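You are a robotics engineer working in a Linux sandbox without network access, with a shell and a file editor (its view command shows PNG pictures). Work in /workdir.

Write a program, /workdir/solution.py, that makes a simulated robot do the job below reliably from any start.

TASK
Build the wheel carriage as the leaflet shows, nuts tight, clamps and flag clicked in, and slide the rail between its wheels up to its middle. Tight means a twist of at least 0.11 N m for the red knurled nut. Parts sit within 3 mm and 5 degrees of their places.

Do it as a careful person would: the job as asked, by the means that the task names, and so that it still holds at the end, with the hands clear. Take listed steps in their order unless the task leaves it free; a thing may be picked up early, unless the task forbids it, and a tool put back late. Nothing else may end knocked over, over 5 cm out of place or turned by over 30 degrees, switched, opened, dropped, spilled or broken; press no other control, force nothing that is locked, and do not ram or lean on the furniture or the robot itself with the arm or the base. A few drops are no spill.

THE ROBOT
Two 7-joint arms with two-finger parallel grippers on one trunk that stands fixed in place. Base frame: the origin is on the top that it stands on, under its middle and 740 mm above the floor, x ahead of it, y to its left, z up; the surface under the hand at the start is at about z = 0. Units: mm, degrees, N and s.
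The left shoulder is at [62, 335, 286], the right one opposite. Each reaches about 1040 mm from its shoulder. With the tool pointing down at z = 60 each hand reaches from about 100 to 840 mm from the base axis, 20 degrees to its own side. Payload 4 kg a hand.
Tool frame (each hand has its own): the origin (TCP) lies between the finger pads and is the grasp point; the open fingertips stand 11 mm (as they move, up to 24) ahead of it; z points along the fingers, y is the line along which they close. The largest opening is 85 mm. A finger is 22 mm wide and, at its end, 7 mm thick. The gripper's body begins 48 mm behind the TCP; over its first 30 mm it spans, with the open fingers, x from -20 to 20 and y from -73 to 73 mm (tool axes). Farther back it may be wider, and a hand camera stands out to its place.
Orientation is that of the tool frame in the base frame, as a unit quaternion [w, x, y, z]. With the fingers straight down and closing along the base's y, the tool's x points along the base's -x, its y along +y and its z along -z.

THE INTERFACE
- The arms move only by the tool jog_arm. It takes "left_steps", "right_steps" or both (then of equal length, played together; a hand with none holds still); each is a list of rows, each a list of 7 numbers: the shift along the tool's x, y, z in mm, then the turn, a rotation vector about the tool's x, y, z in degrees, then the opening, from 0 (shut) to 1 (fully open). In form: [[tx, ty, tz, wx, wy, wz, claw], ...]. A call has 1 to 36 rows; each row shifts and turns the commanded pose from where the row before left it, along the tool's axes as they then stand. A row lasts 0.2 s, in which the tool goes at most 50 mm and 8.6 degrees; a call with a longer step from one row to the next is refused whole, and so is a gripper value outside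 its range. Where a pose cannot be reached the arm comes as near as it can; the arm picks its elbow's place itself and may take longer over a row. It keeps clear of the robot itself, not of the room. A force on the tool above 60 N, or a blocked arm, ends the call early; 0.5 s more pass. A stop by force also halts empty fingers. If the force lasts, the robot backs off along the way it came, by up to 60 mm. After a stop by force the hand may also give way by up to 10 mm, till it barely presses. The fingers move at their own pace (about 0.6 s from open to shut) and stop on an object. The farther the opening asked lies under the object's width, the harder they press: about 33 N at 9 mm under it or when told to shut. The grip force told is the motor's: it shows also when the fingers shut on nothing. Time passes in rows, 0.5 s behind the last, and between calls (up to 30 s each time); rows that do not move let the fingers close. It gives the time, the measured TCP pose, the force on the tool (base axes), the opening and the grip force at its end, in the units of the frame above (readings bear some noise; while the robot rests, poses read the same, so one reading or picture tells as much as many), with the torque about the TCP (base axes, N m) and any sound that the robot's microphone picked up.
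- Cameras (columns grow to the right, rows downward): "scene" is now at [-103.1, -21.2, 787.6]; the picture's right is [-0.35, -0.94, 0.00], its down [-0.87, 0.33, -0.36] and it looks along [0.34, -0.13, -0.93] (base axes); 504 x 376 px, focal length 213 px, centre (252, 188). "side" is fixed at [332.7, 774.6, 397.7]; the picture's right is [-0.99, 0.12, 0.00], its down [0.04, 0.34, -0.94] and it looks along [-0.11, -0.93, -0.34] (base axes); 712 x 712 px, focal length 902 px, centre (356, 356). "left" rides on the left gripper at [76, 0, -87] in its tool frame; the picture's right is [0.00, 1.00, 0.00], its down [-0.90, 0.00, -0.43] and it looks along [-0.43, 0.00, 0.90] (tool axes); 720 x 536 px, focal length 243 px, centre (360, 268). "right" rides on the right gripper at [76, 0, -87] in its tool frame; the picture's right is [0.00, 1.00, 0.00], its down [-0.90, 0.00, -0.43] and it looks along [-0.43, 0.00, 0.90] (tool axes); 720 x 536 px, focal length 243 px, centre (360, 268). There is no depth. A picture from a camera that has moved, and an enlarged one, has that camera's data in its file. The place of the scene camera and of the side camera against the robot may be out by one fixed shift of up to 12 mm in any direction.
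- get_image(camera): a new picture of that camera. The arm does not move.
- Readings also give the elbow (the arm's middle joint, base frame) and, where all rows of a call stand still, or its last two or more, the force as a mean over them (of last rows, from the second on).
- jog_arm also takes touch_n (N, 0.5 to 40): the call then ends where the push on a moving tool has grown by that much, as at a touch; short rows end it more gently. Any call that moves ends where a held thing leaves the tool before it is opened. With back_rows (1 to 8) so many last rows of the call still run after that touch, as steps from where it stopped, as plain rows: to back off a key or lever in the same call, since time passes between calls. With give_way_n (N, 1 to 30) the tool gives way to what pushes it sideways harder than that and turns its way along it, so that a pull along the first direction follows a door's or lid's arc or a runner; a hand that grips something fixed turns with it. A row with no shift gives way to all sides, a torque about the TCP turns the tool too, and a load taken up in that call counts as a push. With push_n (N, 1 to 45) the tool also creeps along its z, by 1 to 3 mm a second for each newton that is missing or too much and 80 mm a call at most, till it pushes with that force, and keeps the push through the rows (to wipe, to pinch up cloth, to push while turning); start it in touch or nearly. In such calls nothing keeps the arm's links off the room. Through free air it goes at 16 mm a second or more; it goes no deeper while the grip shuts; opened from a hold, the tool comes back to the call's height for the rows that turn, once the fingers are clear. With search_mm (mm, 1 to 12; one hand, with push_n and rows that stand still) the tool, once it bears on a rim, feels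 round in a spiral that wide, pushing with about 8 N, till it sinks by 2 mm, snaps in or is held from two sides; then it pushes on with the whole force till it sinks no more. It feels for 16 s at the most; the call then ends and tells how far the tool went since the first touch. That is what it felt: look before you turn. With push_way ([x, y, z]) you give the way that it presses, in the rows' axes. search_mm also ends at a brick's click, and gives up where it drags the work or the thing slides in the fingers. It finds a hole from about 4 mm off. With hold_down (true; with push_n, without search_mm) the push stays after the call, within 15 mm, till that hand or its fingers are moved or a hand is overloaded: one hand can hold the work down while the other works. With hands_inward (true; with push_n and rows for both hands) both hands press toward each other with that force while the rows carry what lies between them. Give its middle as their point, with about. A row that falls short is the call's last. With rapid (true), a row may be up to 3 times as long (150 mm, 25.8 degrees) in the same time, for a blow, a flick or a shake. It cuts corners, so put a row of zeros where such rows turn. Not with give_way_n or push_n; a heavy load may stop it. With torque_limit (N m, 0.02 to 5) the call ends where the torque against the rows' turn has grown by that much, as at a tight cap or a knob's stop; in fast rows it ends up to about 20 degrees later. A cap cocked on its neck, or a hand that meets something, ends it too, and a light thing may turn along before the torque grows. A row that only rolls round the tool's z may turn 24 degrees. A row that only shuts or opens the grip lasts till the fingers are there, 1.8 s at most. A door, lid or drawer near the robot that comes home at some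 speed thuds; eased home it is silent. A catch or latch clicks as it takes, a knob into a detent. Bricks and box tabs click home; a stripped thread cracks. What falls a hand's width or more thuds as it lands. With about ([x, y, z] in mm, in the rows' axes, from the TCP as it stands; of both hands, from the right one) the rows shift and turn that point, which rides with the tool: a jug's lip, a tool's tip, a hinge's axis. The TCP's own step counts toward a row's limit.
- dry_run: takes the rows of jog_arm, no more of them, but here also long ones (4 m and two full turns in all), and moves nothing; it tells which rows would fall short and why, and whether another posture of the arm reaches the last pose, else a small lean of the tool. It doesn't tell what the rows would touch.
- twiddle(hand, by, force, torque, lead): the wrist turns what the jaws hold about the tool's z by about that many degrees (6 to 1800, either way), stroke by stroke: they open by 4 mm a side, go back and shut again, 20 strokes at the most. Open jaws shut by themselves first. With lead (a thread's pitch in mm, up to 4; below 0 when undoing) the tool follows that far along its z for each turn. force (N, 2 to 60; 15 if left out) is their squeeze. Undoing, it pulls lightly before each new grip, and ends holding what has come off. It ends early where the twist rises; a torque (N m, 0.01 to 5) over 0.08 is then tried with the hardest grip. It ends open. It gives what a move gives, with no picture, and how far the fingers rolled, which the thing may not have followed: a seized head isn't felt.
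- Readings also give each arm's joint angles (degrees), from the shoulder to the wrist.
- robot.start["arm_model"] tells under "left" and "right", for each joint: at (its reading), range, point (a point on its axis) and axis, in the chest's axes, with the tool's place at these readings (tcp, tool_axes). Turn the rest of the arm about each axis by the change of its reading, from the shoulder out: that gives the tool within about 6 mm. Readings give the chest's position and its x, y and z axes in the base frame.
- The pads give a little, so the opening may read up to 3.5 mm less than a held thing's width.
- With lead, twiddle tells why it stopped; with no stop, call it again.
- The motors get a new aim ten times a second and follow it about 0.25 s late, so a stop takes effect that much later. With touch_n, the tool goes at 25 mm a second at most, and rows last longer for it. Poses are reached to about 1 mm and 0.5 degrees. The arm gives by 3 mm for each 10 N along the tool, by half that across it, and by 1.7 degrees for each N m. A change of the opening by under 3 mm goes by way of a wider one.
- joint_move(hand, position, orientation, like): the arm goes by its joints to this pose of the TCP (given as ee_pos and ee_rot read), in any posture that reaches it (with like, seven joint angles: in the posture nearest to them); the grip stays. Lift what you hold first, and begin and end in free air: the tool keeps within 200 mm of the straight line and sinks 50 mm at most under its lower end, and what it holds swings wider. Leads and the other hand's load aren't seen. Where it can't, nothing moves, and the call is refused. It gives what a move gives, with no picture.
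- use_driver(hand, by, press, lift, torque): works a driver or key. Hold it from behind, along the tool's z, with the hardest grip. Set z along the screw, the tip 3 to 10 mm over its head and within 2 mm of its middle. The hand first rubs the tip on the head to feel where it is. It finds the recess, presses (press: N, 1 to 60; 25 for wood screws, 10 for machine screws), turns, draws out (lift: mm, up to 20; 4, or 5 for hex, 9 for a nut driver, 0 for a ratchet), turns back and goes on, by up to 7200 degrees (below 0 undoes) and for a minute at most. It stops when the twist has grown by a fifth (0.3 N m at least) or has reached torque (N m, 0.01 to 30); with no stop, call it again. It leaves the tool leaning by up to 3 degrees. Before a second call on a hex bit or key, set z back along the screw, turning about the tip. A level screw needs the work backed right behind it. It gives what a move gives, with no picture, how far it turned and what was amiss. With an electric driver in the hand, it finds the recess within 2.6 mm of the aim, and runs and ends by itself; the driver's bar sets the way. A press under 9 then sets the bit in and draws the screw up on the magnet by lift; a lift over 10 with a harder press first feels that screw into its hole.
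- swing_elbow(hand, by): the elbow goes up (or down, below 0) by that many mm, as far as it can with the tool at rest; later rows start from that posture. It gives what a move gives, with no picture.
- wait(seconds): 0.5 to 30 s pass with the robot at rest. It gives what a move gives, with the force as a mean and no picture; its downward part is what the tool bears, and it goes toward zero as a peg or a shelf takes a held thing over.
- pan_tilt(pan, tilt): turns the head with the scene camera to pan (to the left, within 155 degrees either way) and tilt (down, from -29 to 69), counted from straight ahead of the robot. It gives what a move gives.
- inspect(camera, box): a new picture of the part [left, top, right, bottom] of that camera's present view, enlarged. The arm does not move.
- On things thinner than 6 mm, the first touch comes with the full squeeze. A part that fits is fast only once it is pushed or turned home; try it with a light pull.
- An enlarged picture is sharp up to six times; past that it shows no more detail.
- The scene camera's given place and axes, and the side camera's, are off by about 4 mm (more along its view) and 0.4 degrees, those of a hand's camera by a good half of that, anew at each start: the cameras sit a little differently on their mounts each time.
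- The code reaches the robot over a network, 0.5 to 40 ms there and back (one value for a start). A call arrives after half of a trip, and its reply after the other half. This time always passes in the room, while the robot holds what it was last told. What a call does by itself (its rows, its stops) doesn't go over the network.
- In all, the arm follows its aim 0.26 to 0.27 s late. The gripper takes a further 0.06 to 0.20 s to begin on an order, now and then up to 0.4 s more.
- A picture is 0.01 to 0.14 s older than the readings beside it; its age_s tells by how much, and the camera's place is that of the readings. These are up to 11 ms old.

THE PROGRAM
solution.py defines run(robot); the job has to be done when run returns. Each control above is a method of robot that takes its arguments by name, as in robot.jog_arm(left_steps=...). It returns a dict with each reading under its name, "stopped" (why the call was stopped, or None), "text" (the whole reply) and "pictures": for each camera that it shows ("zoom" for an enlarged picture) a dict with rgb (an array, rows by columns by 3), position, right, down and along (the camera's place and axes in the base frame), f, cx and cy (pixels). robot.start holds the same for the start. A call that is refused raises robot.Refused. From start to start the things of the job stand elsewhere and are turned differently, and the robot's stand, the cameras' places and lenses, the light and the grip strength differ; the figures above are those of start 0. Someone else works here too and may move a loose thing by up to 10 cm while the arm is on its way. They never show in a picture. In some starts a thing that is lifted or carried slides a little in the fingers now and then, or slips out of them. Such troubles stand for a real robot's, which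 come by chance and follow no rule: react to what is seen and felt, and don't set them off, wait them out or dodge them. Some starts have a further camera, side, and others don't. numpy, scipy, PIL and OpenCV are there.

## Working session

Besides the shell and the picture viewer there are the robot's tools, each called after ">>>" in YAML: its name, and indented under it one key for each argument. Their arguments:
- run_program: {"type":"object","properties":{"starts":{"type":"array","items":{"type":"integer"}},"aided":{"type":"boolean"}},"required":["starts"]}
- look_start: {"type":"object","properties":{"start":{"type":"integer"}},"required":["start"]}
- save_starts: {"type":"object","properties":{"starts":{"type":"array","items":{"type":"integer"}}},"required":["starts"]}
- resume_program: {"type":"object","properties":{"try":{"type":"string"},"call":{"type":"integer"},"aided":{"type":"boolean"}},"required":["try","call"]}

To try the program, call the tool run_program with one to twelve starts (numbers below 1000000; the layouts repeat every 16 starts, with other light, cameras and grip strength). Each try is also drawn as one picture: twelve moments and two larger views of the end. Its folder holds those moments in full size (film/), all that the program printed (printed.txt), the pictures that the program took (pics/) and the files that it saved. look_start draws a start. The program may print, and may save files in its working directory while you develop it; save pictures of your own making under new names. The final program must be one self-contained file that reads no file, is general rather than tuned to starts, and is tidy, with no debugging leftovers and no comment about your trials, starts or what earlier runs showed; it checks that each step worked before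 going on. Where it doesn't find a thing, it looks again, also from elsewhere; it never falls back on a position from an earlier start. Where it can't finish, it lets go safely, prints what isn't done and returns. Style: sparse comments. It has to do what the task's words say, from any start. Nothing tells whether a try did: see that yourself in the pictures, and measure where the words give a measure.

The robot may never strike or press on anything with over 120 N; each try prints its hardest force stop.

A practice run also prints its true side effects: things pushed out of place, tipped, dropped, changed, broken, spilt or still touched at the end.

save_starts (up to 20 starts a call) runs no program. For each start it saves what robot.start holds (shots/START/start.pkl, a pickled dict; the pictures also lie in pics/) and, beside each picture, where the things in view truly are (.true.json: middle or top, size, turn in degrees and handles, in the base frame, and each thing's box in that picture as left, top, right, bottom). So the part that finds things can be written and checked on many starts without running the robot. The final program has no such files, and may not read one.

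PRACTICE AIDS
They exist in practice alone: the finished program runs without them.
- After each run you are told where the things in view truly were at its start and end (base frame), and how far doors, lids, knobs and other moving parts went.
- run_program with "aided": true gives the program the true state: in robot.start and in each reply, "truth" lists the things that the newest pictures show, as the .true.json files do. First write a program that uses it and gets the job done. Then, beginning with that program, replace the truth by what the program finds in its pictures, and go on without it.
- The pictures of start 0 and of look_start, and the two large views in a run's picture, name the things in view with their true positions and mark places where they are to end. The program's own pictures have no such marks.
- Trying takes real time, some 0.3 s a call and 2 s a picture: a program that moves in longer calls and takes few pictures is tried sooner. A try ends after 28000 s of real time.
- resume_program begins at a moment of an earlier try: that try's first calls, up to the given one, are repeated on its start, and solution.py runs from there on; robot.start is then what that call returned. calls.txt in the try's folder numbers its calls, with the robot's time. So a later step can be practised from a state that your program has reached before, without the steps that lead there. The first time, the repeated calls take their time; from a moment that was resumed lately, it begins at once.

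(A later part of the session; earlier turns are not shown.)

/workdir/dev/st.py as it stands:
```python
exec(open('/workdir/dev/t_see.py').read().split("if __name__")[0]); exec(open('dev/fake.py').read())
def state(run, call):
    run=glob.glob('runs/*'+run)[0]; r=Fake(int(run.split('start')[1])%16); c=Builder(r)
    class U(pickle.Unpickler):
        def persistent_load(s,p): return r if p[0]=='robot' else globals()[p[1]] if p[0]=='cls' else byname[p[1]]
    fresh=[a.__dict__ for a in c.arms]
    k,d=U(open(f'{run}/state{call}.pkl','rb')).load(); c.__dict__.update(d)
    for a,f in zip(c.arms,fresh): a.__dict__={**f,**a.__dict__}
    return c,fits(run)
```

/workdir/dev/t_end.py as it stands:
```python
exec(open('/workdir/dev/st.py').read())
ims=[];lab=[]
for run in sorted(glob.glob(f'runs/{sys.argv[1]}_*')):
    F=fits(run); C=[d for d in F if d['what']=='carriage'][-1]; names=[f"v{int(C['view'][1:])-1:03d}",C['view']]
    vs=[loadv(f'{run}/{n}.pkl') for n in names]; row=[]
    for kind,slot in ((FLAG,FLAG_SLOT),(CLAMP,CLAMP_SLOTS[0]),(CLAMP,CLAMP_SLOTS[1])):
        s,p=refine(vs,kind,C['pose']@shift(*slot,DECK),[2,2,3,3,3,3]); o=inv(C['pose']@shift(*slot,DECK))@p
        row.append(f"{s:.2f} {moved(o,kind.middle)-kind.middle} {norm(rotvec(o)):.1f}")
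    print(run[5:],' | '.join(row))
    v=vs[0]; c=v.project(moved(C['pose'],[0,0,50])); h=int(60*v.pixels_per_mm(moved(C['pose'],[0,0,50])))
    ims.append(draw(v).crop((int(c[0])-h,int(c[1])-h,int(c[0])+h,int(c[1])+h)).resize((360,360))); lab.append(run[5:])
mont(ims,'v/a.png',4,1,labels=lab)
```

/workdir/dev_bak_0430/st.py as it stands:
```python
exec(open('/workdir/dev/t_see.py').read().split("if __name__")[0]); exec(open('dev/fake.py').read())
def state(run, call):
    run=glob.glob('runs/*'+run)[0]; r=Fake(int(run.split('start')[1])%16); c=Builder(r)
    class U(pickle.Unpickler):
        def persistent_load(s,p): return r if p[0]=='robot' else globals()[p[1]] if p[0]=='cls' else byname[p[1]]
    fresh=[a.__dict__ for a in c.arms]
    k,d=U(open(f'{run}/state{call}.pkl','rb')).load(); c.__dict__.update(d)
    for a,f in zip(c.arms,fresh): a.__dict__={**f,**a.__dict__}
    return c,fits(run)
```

>>> run_program:
  starts: [99,100,103,104,65,79,54,2,11,111,97,109]

```text
start 99: the program ran to its end; ended at 1752 s after 871 calls; force stops 0; side effects: none; picture: runs/035_start99/film.png
truly, at the start (base frame, mm): round spacer middle [245.0, -48.0, 5.0], turned -144.0 degrees; guide wheel middle [267.0, -95.0, 5.0], turned 79.0 degrees; round spacer middle [247.0, -321.0, 5.0], turned -107.0 degrees; round spacer middle [270.0, -166.0, 5.0], turned -71.0 degrees; guide wheel middle [171.0, -202.0, 5.0], turned -27.0 degrees; round spacer middle [315.0, -403.0, 5.0], turned -143.0 degrees; guide wheel middle [129.0, -88.0, 5.0], turned -78.0 degrees; round spacer middle [371.0, -31.0, 5.0], turned 7.0 degrees; hex spacer middle [282.0, 64.0, 5.0], turned -64.0 degrees; top plate middle [453.0, -293.0, 18.0], turned -57.0 degrees; slotted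 rail middle [418.0, -134.0, 10.0], turned -49.0 degrees; red knurled nut middle [413.0, -371.0, 6.0], turned -53.0 degrees; red knurled nut middle [347.0, -422.0, 6.0], turned -78.0 degrees; red knurled nut middle [312.0, -473.0, 6.0], turned -22.0 degrees; belt clamp middle [475.0, -356.0, 16.0], turned -57.0 degrees; belt clamp middle [493.0, -386.0, 16.0], turned -57.0 degrees
truly, at the end (base frame, mm): round spacer middle [339.0, -244.0, 41.0], turned 127.0 degrees; guide wheel middle [339.0, -244.0, 31.0], turned -21.0 degrees; round spacer middle [307.0, -213.0, 21.0], turned -174.0 degrees; round spacer middle [339.0, -245.0, 21.0], turned 168.0 degrees; guide wheel middle [293.0, -259.0, 31.0], turned 129.0 degrees; round spacer middle [293.0, -259.0, 41.0], turned -5.0 degrees; guide wheel middle [308.0, -213.0, 31.0], turned -84.0 degrees; round spacer middle [307.0, -214.0, 41.0], turned 6.0 degrees; hex spacer middle [293.0, -258.0, 21.0], turned 8.0 degrees; top plate middle [308.0, -243.0, 49.0], turned -46.0 degrees; slotted rail middle [307.0, -242.0, 30.0], turned 136.0 degrees; red knurled nut middle [293.0, -259.0, 59.0], turned -51.0 degrees; red knurled nut middle [338.0, -245.0, 59.0], turned -76.0 degrees; red knurled nut middle [307.0, -213.0, 59.0], turned -20.0 degrees; belt clamp middle [318.0, -274.0, 56.0], turned -46.0 degrees; belt clamp middle [277.0, -233.0, 56.0], turned -46.0 degrees
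871 calls 1752 s; real 2757 ['the nut is not tight on the plate']

start 100: the program ran to its end; ended at 1180 s after 515 calls; force stops 0; side effects: none; picture: runs/035_start100/film.png
truly, at the start (base frame, mm): round spacer middle [267.0, -327.0, 5.0], turned 108.0 degrees; guide wheel middle [402.0, -134.0, 5.0], turned -60.0 degrees; round spacer middle [170.0, -61.0, 5.0], turned -84.0 degrees; round spacer middle [271.0, -199.0, 5.0], turned 150.0 degrees; guide wheel middle [328.0, -137.0, 5.0], turned -24.0 degrees; round spacer middle [377.0, 37.0, 5.0], turned -128.0 degrees; guide wheel middle [241.0, -57.0, 5.0], turned -48.0 degrees; round spacer middle [309.0, -207.0, 5.0], turned -101.0 degrees; hex spacer middle [512.0, -210.0, 5.0], turned -136.0 degrees; top plate middle [591.0, -333.0, 18.0], turned -33.0 degrees; slotted rail middle [476.0, -112.0, 10.0], turned -43.0 degrees; red knurled nut middle [380.0, -448.0, 6.0], turned -177.0 degrees; red knurled nut middle [418.0, -466.0, 6.0], turned -22.0 degrees; red knurled nut middle [551.0, -437.0, 6.0], turned -56.0 degrees; belt clamp middle [637.0, -382.0, 16.0], turned -33.0 degrees; belt clamp middle [666.0, -402.0, 16.0], turned -33.0 degrees
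truly, at the end (base frame, mm): round spacer middle [414.0, -248.0, 21.0], turned -151.0 degrees; guide wheel middle [445.0, -279.0, 31.0], turned -13.0 degrees; round spacer middle [414.0, -249.0, 41.0], turned 50.0 degrees; round spacer middle [399.0, -294.0, 41.0], turned 150.0 degrees; guide wheel middle [399.0, -294.0, 31.0], turned -26.0 degrees; round spacer middle [444.0, -279.0, 41.0], turned -73.0 degrees; guide wheel middle [414.0, -248.0, 31.0], turned 73.0 degrees; round spacer middle [445.0, -279.0, 21.0], turned -13.0 degrees; hex spacer middle [399.0, -294.0, 21.0], turned -166.0 degrees; top plate middle [414.0, -279.0, 49.0], turned -45.0 degrees; slotted rail middle [413.0, -278.0, 30.0], turned -46.0 degrees; red knurled nut middle [399.0, -294.0, 59.0], turned -173.0 degrees; red knurled nut middle [444.0, -280.0, 59.0], turned -18.0 degrees; red knurled nut middle [413.0, -249.0, 59.0], turned -49.0 degrees; belt clamp middle [425.0, -309.0, 56.0], turned -45.0 degrees; belt clamp middle [384.0, -268.0, 56.0], turned -46.0 degrees
515 calls 1180 s; real 1912 ['the guide wheel is not between the fingers']

start 103: the program ran to its end; ended at 1180 s after 521 calls; force stops 0; side effects: none; picture: runs/035_start103/film.png
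truly, at the start (base frame, mm): round spacer middle [457.0, -346.0, 5.0], turned 21.0 degrees; guide wheel middle [251.0, -242.0, 5.0], turned -44.0 degrees; round spacer middle [274.0, -332.0, 5.0], turned 163.0 degrees; round spacer middle [422.0, -160.0, 5.0], turned 37.0 degrees; guide wheel middle [281.0, -87.0, 5.0], turned -74.0 degrees; round spacer middle [319.0, -151.0, 5.0], turned -112.0 degrees; guide wheel middle [204.0, -62.0, 5.0], turned -32.0 degrees; round spacer middle [361.0, -10.0, 5.0], turned -157.0 degrees; hex spacer middle [298.0, -307.0, 5.0], turned -59.0 degrees; top plate middle [535.0, -286.0, 18.0], turned -61.0 degrees; slotted rail middle [489.0, -106.0, 10.0], turned -41.0 degrees; red knurled nut middle [383.0, -411.0, 6.0], turned -67.0 degrees; red knurled nut middle [352.0, -371.0, 6.0], turned -13.0 degrees; red knurled nut middle [462.0, -510.0, 6.0], turned -49.0 degrees; belt clamp middle [553.0, -351.0, 16.0], turned -61.0 degrees; belt clamp middle [569.0, -381.0, 16.0], turned -61.0 degrees
truly, at the end (base frame, mm): round spacer middle [363.0, -259.0, 41.0], turned 20.0 degrees; guide wheel middle [363.0, -259.0, 31.0], turned -44.0 degrees; round spacer middle [409.0, -244.0, 41.0], turned -32.0 degrees; round spacer middle [409.0, -244.0, 21.0], turned 140.0 degrees; guide wheel middle [409.0, -244.0, 31.0], turned 95.0 degrees; round spacer middle [378.0, -213.0, 21.0], turned 118.0 degrees; guide wheel middle [378.0, -213.0, 31.0], turned 118.0 degrees; round spacer middle [378.0, -213.0, 41.0], turned -26.0 degrees; hex spacer middle [364.0, -259.0, 21.0], turned -44.0 degrees; top plate middle [378.0, -244.0, 49.0], turned -45.0 degrees; slotted rail middle [379.0, -243.0, 30.0], turned -46.0 degrees; red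 knurled nut middle [409.0, -245.0, 59.0], turned -29.0 degrees; red knurled nut middle [364.0, -259.0, 59.0], turned -8.0 degrees; red knurled nut middle [378.0, -213.0, 59.0], turned -43.0 degrees; belt clamp middle [389.0, -274.0, 56.0], turned -46.0 degrees; belt clamp middle [348.0, -233.0, 56.0], turned -46.0 degrees
521 calls 1180 s; real 1972 ['the guide wheel is not between the fingers']

start 104: the program ran to its end; ended at 1274 s after 564 calls; force stops 0; side effects: none; picture: runs/035_start104/film.png
truly, at the start (base frame, mm): round spacer middle [390.0, 188.0, 5.0], turned -100.0 degrees; guide wheel middle [218.0, 168.0, 5.0], turned 149.0 degrees; round spacer middle [352.0, 8.0, 5.0], turned -62.0 degrees; round spacer middle [311.0, 214.0, 5.0], turned -20.0 degrees; guide wheel middle [323.0, 172.0, 5.0], turned -57.0 degrees; round spacer middle [154.0, 140.0, 5.0], turned 67.0 degrees; guide wheel middle [373.0, 248.0, 5.0], turned -60.0 degrees; round spacer middle [444.0, 273.0, 5.0], turned 169.0 degrees; hex spacer middle [382.0, 57.0, 5.0], turned 11.0 degrees; top plate middle [277.0, -187.0, 18.0], turned -88.0 degrees; slotted rail middle [434.0, 61.0, 10.0], turned -93.0 degrees; red knurled nut middle [216.0, -98.0, 6.0], turned -83.0 degrees; red knurled nut middle [161.0, -26.0, 6.0], turned -61.0 degrees; red knurled nut middle [184.0, -137.0, 6.0], turned -80.0 degrees; belt clamp middle [263.0, -253.0, 16.0], turned -88.0 degrees; belt clamp middle [264.0, -288.0, 16.0], turned -88.0 degrees
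truly, at the end (base frame, mm): round spacer middle [267.0, -12.0, 41.0], turned -140.0 degrees; guide wheel middle [224.0, 10.0, 31.0], turned 148.0 degrees; round spacer middle [267.0, 31.0, 21.0], turned -80.0 degrees; round spacer middle [225.0, 10.0, 41.0], turned -21.0 degrees; guide wheel middle [267.0, -12.0, 31.0], turned -96.0 degrees; round spacer middle [267.0, -12.0, 21.0], turned 39.0 degrees; guide wheel middle [267.0, 31.0, 31.0], turned -17.0 degrees; round spacer middle [267.0, 31.0, 41.0], turned 166.0 degrees; hex spacer middle [224.0, 9.0, 21.0], turned 30.0 degrees; top plate middle [246.0, 9.0, 49.0], turned -90.0 degrees; slotted rail middle [246.0, 8.0, 30.0], turned 90.0 degrees; red knurled nut middle [266.0, -12.0, 59.0], turned -77.0 degrees; red knurled nut middle [225.0, 10.0, 59.0], turned -55.0 degrees; red knurled nut middle [266.0, 32.0, 59.0], turned -72.0 degrees; belt clamp middle [232.0, -20.0, 56.0], turned -91.0 degrees; belt clamp middle [232.0, 38.0, 56.0], turned -90.0 degrees
564 calls 1274 s; real 2013 ['the round spacer is not between the fingers']

start 65: the program ran to its end; ended at 1441 s after 699 calls; force stops 0; side effects: none; picture: runs/035_start65/film.png
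truly, at the start (base frame, mm): round spacer middle [394.0, 139.0, 5.0], turned -9.0 degrees; guide wheel middle [269.0, 217.0, 5.0], turned -66.0 degrees; round spacer middle [236.0, 154.0, 5.0], turned -169.0 degrees; round spacer middle [342.0, 236.0, 5.0], turned 103.0 degrees; guide wheel middle [449.0, 207.0, 5.0], turned -67.0 degrees; round spacer middle [159.0, 256.0, 5.0], turned 151.0 degrees; guide wheel middle [202.0, 322.0, 5.0], turned -57.0 degrees; round spacer middle [117.0, 138.0, 5.0], turned 29.0 degrees; hex spacer middle [394.0, 33.0, 5.0], turned -174.0 degrees; top plate middle [421.0, -93.0, 18.0], turned -124.0 degrees; slotted rail middle [462.0, 75.0, 10.0], turned -89.0 degrees; red knurled nut middle [253.0, -51.0, 6.0], turned -58.0 degrees; red knurled nut middle [192.0, -4.0, 6.0], turned -105.0 degrees; red knurled nut middle [247.0, -98.0, 6.0], turned -124.0 degrees; belt clamp middle [372.0, -138.0, 16.0], turned -124.0 degrees; belt clamp middle [337.0, -163.0, 15.0], turned 50.0 degrees
truly, at the end (base frame, mm): round spacer middle [317.0, 82.0, 21.0], turned -28.0 degrees; guide wheel middle [274.0, 60.0, 31.0], turned -7.0 degrees; round spacer middle [316.0, 38.0, 21.0], turned 56.0 degrees; round spacer middle [274.0, 60.0, 41.0], turned 158.0 degrees; guide wheel middle [317.0, 38.0, 31.0], turned -68.0 degrees; round spacer middle [317.0, 82.0, 41.0], turned -117.0 degrees; guide wheel middle [317.0, 82.0, 31.0], turned -118.0 degrees; round spacer middle [317.0, 38.0, 41.0], turned 16.0 degrees; hex spacer middle [275.0, 60.0, 21.0], turned -148.0 degrees; top plate middle [295.0, 61.0, 49.0], turned -90.0 degrees; slotted rail middle [296.0, 59.0, 30.0], turned -89.0 degrees; red knurled nut middle [275.0, 60.0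, 59.0], turned -50.0 degrees; red knurled nut middle [316.0, 38.0, 59.0], turned -99.0 degrees; red knurled nut middle [316.0, 82.0, 59.0], turned -122.0 degrees; belt clamp middle [281.0, 32.0, 56.0], turned -90.0 degrees; belt clamp middle [281.0, 90.0, 56.0], turned 91.0 degrees
699 calls 1441 s; real 2168 ['the round spacer is not between the fingers', '; the commanded pose is now the measured one', 'the round spacer slipped out of the fingers', '; the commanded pose is now the measured one', 'the slotted rail slipped out of the fingers']

start 79: the program ran to its end; ended at 1292 s after 573 calls; force stops 0; side effects: none; picture: runs/035_start79/film.png
truly, at the start (base frame, mm): round spacer middle [375.0, -1.0, 5.0], turned -12.0 degrees; guide wheel middle [420.0, 297.0, 5.0], turned 32.0 degrees; round spacer middle [375.0, 333.0, 5.0], turned -62.0 degrees; round spacer middle [367.0, 283.0, 5.0], turned -127.0 degrees; guide wheel middle [461.0, 192.0, 5.0], turned -111.0 degrees; round spacer middle [587.0, 277.0, 5.0], turned -10.0 degrees; guide wheel middle [537.0, 265.0, 5.0], turned -170.0 degrees; round spacer middle [583.0, 376.0, 5.0], turned -41.0 degrees; hex spacer middle [243.0, 305.0, 5.0], turned 155.0 degrees; top plate middle [259.0, 54.0, 18.0], turned -156.0 degrees; slotted rail middle [487.0, 125.0, 10.0], turned -122.0 degrees; red knurled nut middle [165.0, 195.0, 6.0], turned -152.0 degrees; red knurled nut middle [216.0, 154.0, 6.0], turned -154.0 degrees; red knurled nut middle [122.0, 124.0, 6.0], turned -128.0 degrees; belt clamp middle [193.0, 42.0, 16.0], turned -156.0 degrees; belt clamp middle [161.0, 28.0, 16.0], turned -156.0 degrees
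truly, at the end (base frame, mm): round spacer middle [307.0, 202.0, 41.0], turned 12.0 degrees; guide wheel middle [322.0, 156.0, 31.0], turned 152.0 degrees; round spacer middle [353.0, 188.0, 21.0], turned -63.0 degrees; round spacer middle [321.0, 157.0, 21.0], turned -137.0 degrees; guide wheel middle [307.0, 202.0, 31.0], turned -87.0 degrees; round spacer middle [321.0, 156.0, 41.0], turned 105.0 degrees; guide wheel middle [353.0, 188.0, 31.0], turned -142.0 degrees; round spacer middle [352.0, 187.0, 41.0], turned -16.0 degrees; hex spacer middle [307.0, 201.0, 21.0], turned 170.0 degrees; top plate middle [322.0, 186.0, 49.0], turned -135.0 degrees; slotted rail middle [323.0, 187.0, 30.0], turned -134.0 degrees; red knurled nut middle [321.0, 157.0, 59.0], turned -150.0 degrees; red knurled nut middle [307.0, 202.0, 59.0], turned -154.0 degrees; red knurled nut middle [352.0, 188.0, 59.0], turned -118.0 degrees; belt clamp middle [292.0, 176.0, 56.0], turned -135.0 degrees; belt clamp middle [333.0, 217.0, 56.0], turned -136.0 degrees
573 calls 1292 s; real 2038 ['; the commanded pose is now the measured one', 'the hex spacer slipped out of the fingers']

start 54: the program ran to its end; ended at 1365 s after 611 calls; force stops 0; side effects: none; picture: runs/035_start54/film.png
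truly, at the start (base frame, mm): round spacer middle [265.0, -49.0, 5.0], turned 110.0 degrees; guide wheel middle [319.0, -151.0, 5.0], turned -171.0 degrees; round spacer middle [519.0, -218.0, 5.0], turned 11.0 degrees; round spacer middle [107.0, -94.0, 5.0], turned -51.0 degrees; guide wheel middle [254.0, -137.0, 5.0], turned 147.0 degrees; round spacer middle [90.0, -172.0, 5.0], turned -26.0 degrees; guide wheel middle [231.0, -91.0, 5.0], turned -45.0 degrees; round spacer middle [432.0, -254.0, 5.0], turned 153.0 degrees; hex spacer middle [252.0, -234.0, 5.0], turned -166.0 degrees; top plate middle [496.0, -410.0, 18.0], turned -29.0 degrees; slotted rail middle [415.0, -145.0, 10.0], turned -50.0 degrees; red knurled nut middle [228.0, -445.0, 6.0], turned 39.0 degrees; red knurled nut middle [374.0, -393.0, 6.0], turned -75.0 degrees; red knurled nut middle [312.0, -438.0, 6.0], turned -83.0 degrees; belt clamp middle [545.0, -456.0, 16.0], turned -29.0 degrees; belt clamp middle [576.0, -473.0, 16.0], turned -29.0 degrees
truly, at the end (base frame, mm): round spacer middle [328.0, -294.0, 41.0], turned -129.0 degrees; guide wheel middle [328.0, -294.0, 31.0], turned -27.0 degrees; round spacer middle [343.0, -248.0, 21.0], turned 113.0 degrees; round spacer middle [343.0, -249.0, 41.0], turned 63.0 degrees; guide wheel middle [374.0, -279.0, 31.0], turned -32.0 degrees; round spacer middle [373.0, -279.0, 41.0], turned 152.0 degrees; guide wheel middle [343.0, -248.0, 31.0], turned 97.0 degrees; round spacer middle [374.0, -279.0, 21.0], turned -82.0 degrees; hex spacer middle [328.0, -294.0, 21.0], turned -110.0 degrees; top plate middle [343.0, -278.0, 49.0], turned -45.0 degrees; slotted rail middle [343.0, -278.0, 30.0], turned 136.0 degrees;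 red knurled nut middle [342.0, -248.0, 59.0], turned 59.0 degrees; red knurled nut middle [328.0, -294.0, 59.0], turned -63.0 degrees; red knurled nut middle [373.0, -280.0, 59.0], turned -76.0 degrees; belt clamp middle [354.0, -309.0, 56.0], turned -45.0 degrees; belt clamp middle [313.0, -268.0, 56.0], turned -45.0 degrees
611 calls 1365 s; real 2096 ['; the commanded pose is now the measured one', 'the guide wheel slipped out of the fingers']

start 2: the program ran to its end; ended at 1342 s after 607 calls; force stops 0; side effects: none; picture: runs/035_start2/film.png
truly, at the start (base frame, mm): round spacer middle [151.0, -115.0, 5.0], turned -127.0 degrees; guide wheel middle [257.0, 136.0, 5.0], turned -111.0 degrees; round spacer middle [74.0, 36.0, 5.0], turned 93.0 degrees; round spacer middle [315.0, 117.0, 5.0], turned 57.0 degrees; guide wheel middle [334.0, 184.0, 5.0], turned -125.0 degrees; round spacer middle [294.0, -74.0, 5.0], turned 21.0 degrees; guide wheel middle [419.0, 243.0, 5.0], turned -83.0 degrees; round spacer middle [256.0, 232.0, 5.0], turned -72.0 degrees; hex spacer middle [450.0, 323.0, 5.0], turned 176.0 degrees; top plate middle [324.0, -176.0, 18.0], turned -102.0 degrees; slotted rail middle [400.0, 47.0, 10.0], turned -81.0 degrees; red knurled nut middle [58.0, -56.0, 6.0], turned -159.0 degrees; red knurled nut middle [201.0, -112.0, 6.0], turned -115.0 degrees; red knurled nut middle [104.0, -189.0, 6.0], turned -53.0 degrees; belt clamp middle [295.0, -237.0, 16.0], turned -102.0 degrees; belt clamp middle [288.0, -271.0, 16.0], turned -102.0 degrees
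truly, at the end (base frame, mm): round spacer middle [224.0, 10.0, 41.0], turned 81.0 degrees; guide wheel middle [224.0, 10.0, 31.0], turned 107.0 degrees; round spacer middle [267.0, -12.0, 41.0], turned -129.0 degrees; round spacer middle [266.0, 32.0, 21.0], turned 113.0 degrees; guide wheel middle [267.0, -12.0, 31.0], turned 6.0 degrees; round spacer middle [267.0, -12.0, 21.0], turned -41.0 degrees; guide wheel middle [267.0, 32.0, 31.0], turned -154.0 degrees; round spacer middle [266.0, 32.0, 41.0], turned -126.0 degrees; hex spacer middle [224.0, 10.0, 21.0], turned -157.0 degrees; top plate middle [245.0, 11.0, 49.0], turned -90.0 degrees; slotted rail middle [246.0, 11.0, 30.0], turned 91.0 degrees; red knurled nut middle [266.0, -12.0, 59.0], turned -154.0 degrees; red knurled nut middle [225.0, 10.0, 59.0], turned -111.0 degrees; red knurled nut middle [266.0, 32.0, 59.0], turned -48.0 degrees; belt clamp middle [231.0, -18.0, 56.0], turned -90.0 degrees; belt clamp middle [231.0, 40.0, 56.0], turned -90.0 degrees
607 calls 1342 s; real 2092 ['the round spacer is not between the fingers']

start 11: the program ran to its end; ended at 1277 s after 574 calls; force stops 0; side effects: none; picture: runs/035_start11/film.png
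truly, at the start (base frame, mm): round spacer middle [254.0, -107.0, 5.0], turned -107.0 degrees; guide wheel middle [268.0, 113.0, 5.0], turned 113.0 degrees; round spacer middle [277.0, 163.0, 5.0], turned -10.0 degrees; round spacer middle [276.0, 308.0, 5.0], turned -95.0 degrees; guide wheel middle [353.0, 181.0, 5.0], turned -117.0 degrees; round spacer middle [205.0, 116.0, 5.0], turned 49.0 degrees; guide wheel middle [322.0, 234.0, 5.0], turned -90.0 degrees; round spacer middle [435.0, 188.0, 5.0], turned -179.0 degrees; hex spacer middle [105.0, 35.0, 5.0], turned -6.0 degrees; top plate middle [356.0, -164.0, 18.0], turned -96.0 degrees; slotted rail middle [427.0, 43.0, 10.0], turned -87.0 degrees; red knurled nut middle [127.0, -78.0, 6.0], turned -93.0 degrees; red knurled nut middle [198.0, -94.0, 6.0], turned 15.0 degrees; red knurled nut middle [149.0, -221.0, 6.0], turned 20.0 degrees; belt clamp middle [334.0, -227.0, 16.0], turned -96.0 degrees; belt clamp middle [287.0, -253.0, 7.0], turned 77.0 degrees
truly, at the end (base frame, mm): round spacer middle [266.0, 32.0, 21.0], turned -110.0 degrees; guide wheel middle [224.0, 10.0, 31.0], turned -26.0 degrees; round spacer middle [224.0, 10.0, 41.0], turned -155.0 degrees; round spacer middle [267.0, 32.0, 41.0], turned -111.0 degrees; guide wheel middle [267.0, -12.0, 31.0], turned -129.0 degrees; round spacer middle [267.0, -12.0, 21.0], turned -11.0 degrees; guide wheel middle [267.0, 32.0, 31.0], turned -107.0 degrees; round spacer middle [267.0, -12.0, 41.0], turned 169.0 degrees; hex spacer middle [224.0, 10.0, 21.0], turned -22.0 degrees; top plate middle [245.0, 11.0, 49.0], turned -90.0 degrees; slotted rail middle [246.0, 9.0, 30.0], turned 90.0 degrees; red knurled nut middle [266.0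, -12.0, 59.0], turned -89.0 degrees; red knurled nut middle [225.0, 10.0, 59.0], turned 17.0 degrees; red knurled nut middle [266.0, 32.0, 59.0], turned 20.0 degrees; belt clamp middle [231.0, -18.0, 56.0], turned -90.0 degrees; belt clamp middle [231.0, 40.0, 56.0], turned -90.0 degrees
574 calls 1277 s; real 1910 []

start 111: the program ran to its end; ended at 1255 s after 550 calls; force stops 0; side effects: none; picture: runs/035_start111/film.png
truly, at the start (base frame, mm): round spacer middle [375.0, -1.0, 5.0], turned -12.0 degrees; guide wheel middle [420.0, 297.0, 5.0], turned 32.0 degrees; round spacer middle [375.0, 333.0, 5.0], turned -62.0 degrees; round spacer middle [367.0, 283.0, 5.0], turned -127.0 degrees; guide wheel middle [461.0, 192.0, 5.0], turned -111.0 degrees; round spacer middle [587.0, 277.0, 5.0], turned -10.0 degrees; guide wheel middle [537.0, 265.0, 5.0], turned -170.0 degrees; round spacer middle [583.0, 376.0, 5.0], turned -41.0 degrees; hex spacer middle [243.0, 305.0, 5.0], turned 155.0 degrees; top plate middle [259.0, 54.0, 18.0], turned -156.0 degrees; slotted rail middle [487.0, 125.0, 10.0], turned -122.0 degrees; red knurled nut middle [165.0, 195.0, 6.0], turned -152.0 degrees; red knurled nut middle [216.0, 154.0, 6.0], turned -154.0 degrees; red knurled nut middle [122.0, 124.0, 6.0], turned -128.0 degrees; belt clamp middle [193.0, 42.0, 16.0], turned -156.0 degrees; belt clamp middle [161.0, 28.0, 16.0], turned -156.0 degrees
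truly, at the end (base frame, mm): round spacer middle [307.0, 202.0, 41.0], turned -3.0 degrees; guide wheel middle [322.0, 156.0, 31.0], turned -159.0 degrees; round spacer middle [353.0, 188.0, 21.0], turned -139.0 degrees; round spacer middle [322.0, 156.0, 21.0], turned 66.0 degrees; guide wheel middle [307.0, 202.0, 31.0], turned -101.0 degrees; round spacer middle [321.0, 156.0, 41.0], turned -162.0 degrees; guide wheel middle [353.0, 188.0, 31.0], turned 74.0 degrees; round spacer middle [353.0, 188.0, 41.0], turned -156.0 degrees; hex spacer middle [307.0, 203.0, 21.0], turned -175.0 degrees; top plate middle [323.0, 187.0, 49.0], turned -135.0 degrees; slotted rail middle [323.0, 188.0, 30.0], turned -134.0 degrees; red knurled nut middle [321.0, 157.0, 59.0], turned -145.0 degrees; red knurled nut middle [307.0, 202.0, 59.0], turned -147.0 degrees; red knurled nut middle [352.0, 188.0, 59.0], turned -125.0 degrees; belt clamp middle [292.0, 176.0, 56.0], turned -135.0 degrees; belt clamp middle [333.0, 217.0, 56.0], turned -134.0 degrees
550 calls 1255 s; real 2098 []

start 97: the program ran to its end; ended at 1290 s after 555 calls; force stops 0; side effects: none; picture: runs/035_start97/film.png
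truly, at the start (base frame, mm): round spacer middle [394.0, 139.0, 5.0], turned -9.0 degrees; guide wheel middle [269.0, 217.0, 5.0], turned -66.0 degrees; round spacer middle [236.0, 154.0, 5.0], turned -169.0 degrees; round spacer middle [342.0, 236.0, 5.0], turned 103.0 degrees; guide wheel middle [449.0, 207.0, 5.0], turned -67.0 degrees; round spacer middle [159.0, 256.0, 5.0], turned 151.0 degrees; guide wheel middle [202.0, 322.0, 5.0], turned -57.0 degrees; round spacer middle [117.0, 138.0, 5.0], turned 29.0 degrees; hex spacer middle [394.0, 33.0, 5.0], turned -174.0 degrees; top plate middle [421.0, -93.0, 18.0], turned -124.0 degrees; slotted rail middle [462.0, 75.0, 10.0], turned -89.0 degrees; red knurled nut middle [253.0, -51.0, 6.0], turned -58.0 degrees; red knurled nut middle [192.0, -4.0, 6.0], turned -105.0 degrees; red knurled nut middle [247.0, -98.0, 6.0], turned -124.0 degrees; belt clamp middle [372.0, -138.0, 16.0], turned -124.0 degrees; belt clamp middle [337.0, -163.0, 15.0], turned 50.0 degrees
truly, at the end (base frame, mm): round spacer middle [316.0, 83.0, 21.0], turned 110.0 degrees; guide wheel middle [274.0, 60.0, 31.0], turned 49.0 degrees; round spacer middle [317.0, 38.0, 21.0], turned 66.0 degrees; round spacer middle [274.0, 61.0, 41.0], turned -150.0 degrees; guide wheel middle [317.0, 38.0, 31.0], turned -69.0 degrees; round spacer middle [317.0, 82.0, 41.0], turned 148.0 degrees; guide wheel middle [317.0, 82.0, 31.0], turned -16.0 degrees; round spacer middle [317.0, 38.0, 41.0], turned 27.0 degrees; hex spacer middle [275.0, 61.0, 21.0], turned -103.0 degrees; top plate middle [296.0, 61.0, 49.0], turned -90.0 degrees; slotted rail middle [296.0, 60.0, 30.0], turned -89.0 degrees; red knurled nut middle [275.0, 60.0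, 59.0], turned -50.0 degrees; red knurled nut middle [316.0, 38.0, 59.0], turned -98.0 degrees; red knurled nut middle [316.0, 82.0, 59.0], turned -119.0 degrees; belt clamp middle [282.0, 32.0, 56.0], turned -90.0 degrees; belt clamp middle [282.0, 90.0, 56.0], turned 91.0 degrees
555 calls 1290 s; real 2170 ['the hex spacer is not between the fingers']

start 109: the program ran to its end; ended at 1336 s after 588 calls; force stops 0; side effects: none; picture: runs/035_start109/film.png
truly, at the start (base frame, mm): round spacer middle [185.0, 275.0, 5.0], turned 139.0 degrees; guide wheel middle [302.0, -53.0, 5.0], turned 81.0 degrees; round spacer middle [115.0, -158.0, 5.0], turned 81.0 degrees; round spacer middle [80.0, 208.0, 5.0], turned -112.0 degrees; guide wheel middle [189.0, 146.0, 5.0], turned -116.0 degrees; round spacer middle [348.0, -61.0, 5.0], turned 14.0 degrees; guide wheel middle [329.0, 220.0, 5.0], turned -72.0 degrees; round spacer middle [262.0, -128.0, 5.0], turned 66.0 degrees; hex spacer middle [245.0, 99.0, 5.0], turned 151.0 degrees; top plate middle [219.0, -227.0, 18.0], turned -99.0 degrees; slotted rail middle [331.0, 83.0, 10.0], turned -93.0 degrees; red knurled nut middle [47.0, -181.0, 6.0], turned 144.0 degrees; red knurled nut middle [103.0, -92.0, 6.0], turned -64.0 degrees; red knurled nut middle [91.0, -192.0, 6.0], turned -108.0 degrees; belt clamp middle [192.0, -289.0, 16.0], turned -99.0 degrees; belt clamp middle [187.0, -324.0, 16.0], turned -99.0 degrees
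truly, at the end (base frame, mm): round spacer middle [217.0, -18.0, 41.0], turned 151.0 degrees; guide wheel middle [174.0, -40.0, 31.0], turned 65.0 degrees; round spacer middle [217.0, -18.0, 21.0], turned -38.0 degrees; round spacer middle [217.0, -62.0, 41.0], turned -97.0 degrees; guide wheel middle [217.0, -62.0, 31.0], turned -96.0 degrees; round spacer middle [174.0, -40.0, 41.0], turned -1.0 degrees; guide wheel middle [217.0, -18.0, 31.0], turned -61.0 degrees; round spacer middle [216.0, -63.0, 21.0], turned 96.0 degrees; hex spacer middle [174.0, -40.0, 21.0], turned 140.0 degrees; top plate middle [195.0, -41.0, 49.0], turned -90.0 degrees; slotted rail middle [196.0, -39.0, 30.0], turned 90.0 degrees; red knurled nut middle [216.0, -18.0, 59.0], turned 150.0 degrees; red knurled nut middle [174.0, -40.0, 59.0], turned -64.0 degrees; red knurled nut middle [216.0, -62.0, 59.0], turned -113.0 degrees; belt clamp middle [181.0, -70.0, 56.0], turned -90.0 degrees; belt clamp middle [181.0, -12.0, 56.0], turned -90.0 degrees
588 calls 1336 s; real 1986 []
```

```bash
cd /workdir; python3 dev/t_end.py 035; for r in runs/035_*; do echo $r snaps $(grep -c "snap" $r/log.txt) caught $(grep -c "caught.*True" $r/log.txt) tight $(grep -c "torque asked" $r/log.txt) rails $(grep -c "see rail" $r/log.txt) slips $(grep -c slipped $r/log.txt) thud $(grep -c thud $r/log.txt) refused $(grep -c REFUSED $r/log.txt) swing $(grep -c SWING $r/log.txt); done; grep "=====\|TROUBLE\|twiddle" runs/035_start99/log.txt | cut -c1-220
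```

```text
035_start100 0.71 [-0.14  0.37  1.13] 1.6 | 0.50 [-0.16  0.09  1.33] 2.4 | 0.66 [0.07 0.03 1.18] 2.5
035_start103 0.98 [-0.1   0.23  0.45] 0.9 | 0.71 [-0.19 -0.29  1.12] 1.9 | 0.69 [ 0.   -0.21  0.77] 2.3
035_start104 0.68 [ 0.13  0.7  -0.18] 3.0 | 0.56 [-0.02  0.52  0.21] 0.9 | 0.57 [0.05 0.46 0.56] 0.5
035_start109 0.97 [0.04 0.57 0.82] 1.2 | 0.73 [-0.11  0.12  0.95] 2.2 | 0.73 [0.14 0.09 0.9 ] 2.1
035_start11 0.84 [-0.01  0.13  0.76] 4.1 | 0.72 [-0.18  0.17  1.26] 2.4 | 0.73 [0.14 0.14 1.26] 2.4
035_start111 0.56 [-0.08  0.92  0.64] 0.5 | 0.67 [0.04 0.31 1.17] 1.6 | 0.66 [0.13 0.34 0.71] 2.6
035_start2 0.70 [0.09 0.33 0.17] 4.4 | 0.69 [-0.13  0.17  0.86] 3.0 | 0.65 [0.04 0.32 0.75] 3.5
035_start54 0.73 [0.12 0.86 0.1 ] 1.6 | 0.69 [-0.05  0.52  0.59] 3.2 | 0.68 [0.26 0.44 0.73] 3.5
035_start65 0.98 [0.02 0.49 0.68] 0.5 | 0.73 [-0.12 -0.13  0.94] 1.8 | 0.74 [0.   0.07 0.91] 2.1
035_start79 0.81 [0.06 1.12 0.51] 1.0 | 0.64 [0.16 0.75 0.52] 2.3 | 0.65 [0.29 0.52 0.68] 2.8
035_start97 0.78 [-0.13  0.61  1.04] 1.0 | 0.52 [-0.18  0.22  1.08] 2.2 | 0.72 [0.11 0.24 1.13] 3.7
035_start99 0.87 [0.01 0.76 0.39] 2.0 | 0.71 [-0.16  0.36  0.73] 2.6 | 0.71 [0.1  0.43 0.62] 2.6
runs/035_start100 snaps 3 caught 0 tight 3 rails 1 slips 0 thud 0 refused 0 swing 0
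runs/035_start103 snaps 3 caught 0 tight 3 rails 1 slips 0 thud 0 refused 0 swing 0
runs/035_start104 snaps 3 caught 0 tight 3 rails 1 slips 0 thud 0 refused 0 swing 0
runs/035_start109 snaps 3 caught 0 tight 3 rails 1 slips 0 thud 0 refused 0 swing 0
runs/035_start11 snaps 3 caught 0 tight 3 rails 1 slips 0 thud 0 refused 0 swing 0
runs/035_start111 snaps 3 caught 0 tight 3 rails 2 slips 0 thud 0 refused 0 swing 0
runs/035_start2 snaps 3 caught 0 tight 3 rails 2 slips 0 thud 0 refused 0 swing 0
runs/035_start54 snaps 3 caught 0 tight 3 rails 3 slips 1 thud 1 refused 0 swing 0
runs/035_start65 snaps 3 caught 0 tight 3 rails 1 slips 2 thud 0 refused 0 swing 0
runs/035_start79 snaps 3 caught 0 tight 3 rails 2 slips 1 thud 0 refused 0 swing 0
runs/035_start97 snaps 3 caught 0 tight 3 rails 1 slips 0 thud 0 refused 0 swing 0
runs/035_start99 snaps 3 caught 0 tight 4 rails 3 slips 0 thud 0 refused 0 swing 0
[0 0s] ===== prepare real 0
[60 87s] ===== thread hex spacer 0 real 81
[82 120s] ===== thread round spacer 1 real 106
[104 154s] ===== thread round spacer 2 real 131
[126 183s] ===== thread guide wheel 0 real 159
[199 282s] ===== thread guide wheel 1 real 229
[248 342s] ===== thread guide wheel 2 real 272
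[270 368s] ===== thread round spacer 0 real 292
[344 459s] ===== thread round spacer 1 real 358
[418 548s] ===== thread round spacer 2 real 431
[494 640s] ===== thread top plate real 513
[516 669s] ===== screw_on 0 real 542
[558 793s] twiddle fingers rolled: 1030.0 | strokes: 6
[559 864s] twiddle fingers rolled: 900.0 | strokes: 6
[560 900s] twiddle fingers rolled: 219.0 | strokes: 4 | stopped: the twist at the wrist rose to the torque asked for
[563 902s] TROUBLE the nut is not tight on the plate
[575 924s] twiddle fingers rolled: 2.0 | strokes: 2 | stopped: the twist at the wrist rose to the torque asked for
[578 926s] ===== screw_on 1 real 1029
[616 1050s] twiddle fingers rolled: 960.0 | strokes: 6
[617 1121s] twiddle fingers rolled: 900.0 | strokes: 6
[618 1159s] twiddle fingers rolled: 270.0 | strokes: 4 | stopped: the twist at the wrist rose to the torque asked for
[621 1161s] ===== screw_on 2 real 1645
[659 1275s] twiddle fingers rolled: 850.0 | strokes: 6
[660 1346s] twiddle fingers rolled: 900.0 | strokes: 6
[661 1395s] twiddle fingers rolled: 399.0 | strokes: 5 | stopped: the twist at the wrist rose to the torque asked for
[664 1397s] ===== click_in sensor flag (0, 18.56) real 2180
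[696 1444s] ===== click_in belt clamp (29, -14) real 2226
[729 1497s] ===== click_in belt clamp (-29, -14) real 2300
[762 1550s] ===== fit_rail real 2377
[865 1740s] ===== g real 2752
[867 1742s] ===== park real 2753
```

```bash
cd /workdir && wc -l /tmp/cross.txt; grep -v "(\[\], [234][0-9])" /tmp/cross.txt | cut -c1-220
```

```text
100 /tmp/cross.txt
12 6 M [311. 279.] ([], 0) 14
12 6 - [ 331. -277.] ([], 12) 14
14 9 - [ 260. -302.] ([], -58) 38
0 12 - [ 259. -210.] ([], 5) 14
4 6 M [311. 281.] ([], 0) 10
1 9 M [242. 284.] ([], -59) 22
1 12 M [267. 196.] ([], 14) 16
13 6 M [359. 296.] ([], 16) 18
9 3 M [294. 242.] ([], 3) 16
1 6 M [360. 298.] ([], 7) 13
3 14 M [176.  23.] (['noview red knurled nut [  11.04 -141.68    6.  ]'], 40) 17
3 13 - [172. -46.] (['noview red knurled nut [   7.73 -210.84    6.  ]'], 40) 17
12 9 M [251. 283.] ([], -40) 21
9 9 - [ 269. -296.] ([], -46) 16
13 12 M [291. 189.] None 0
15 6 M [347. 284.] ([], 15) 11
3 9 M [266. 282.] ([], -36) 21
6 14 - [164. -59.] (['noview red knurled nut [-28.69 -94.11   6.  ]'], 40) 15
8 9 - [ 274. -299.] ([], -43) 11
12 6 M [315. 281.] ([], 2) 17
9 12 M [290. 219.] ([], 17) 13
```

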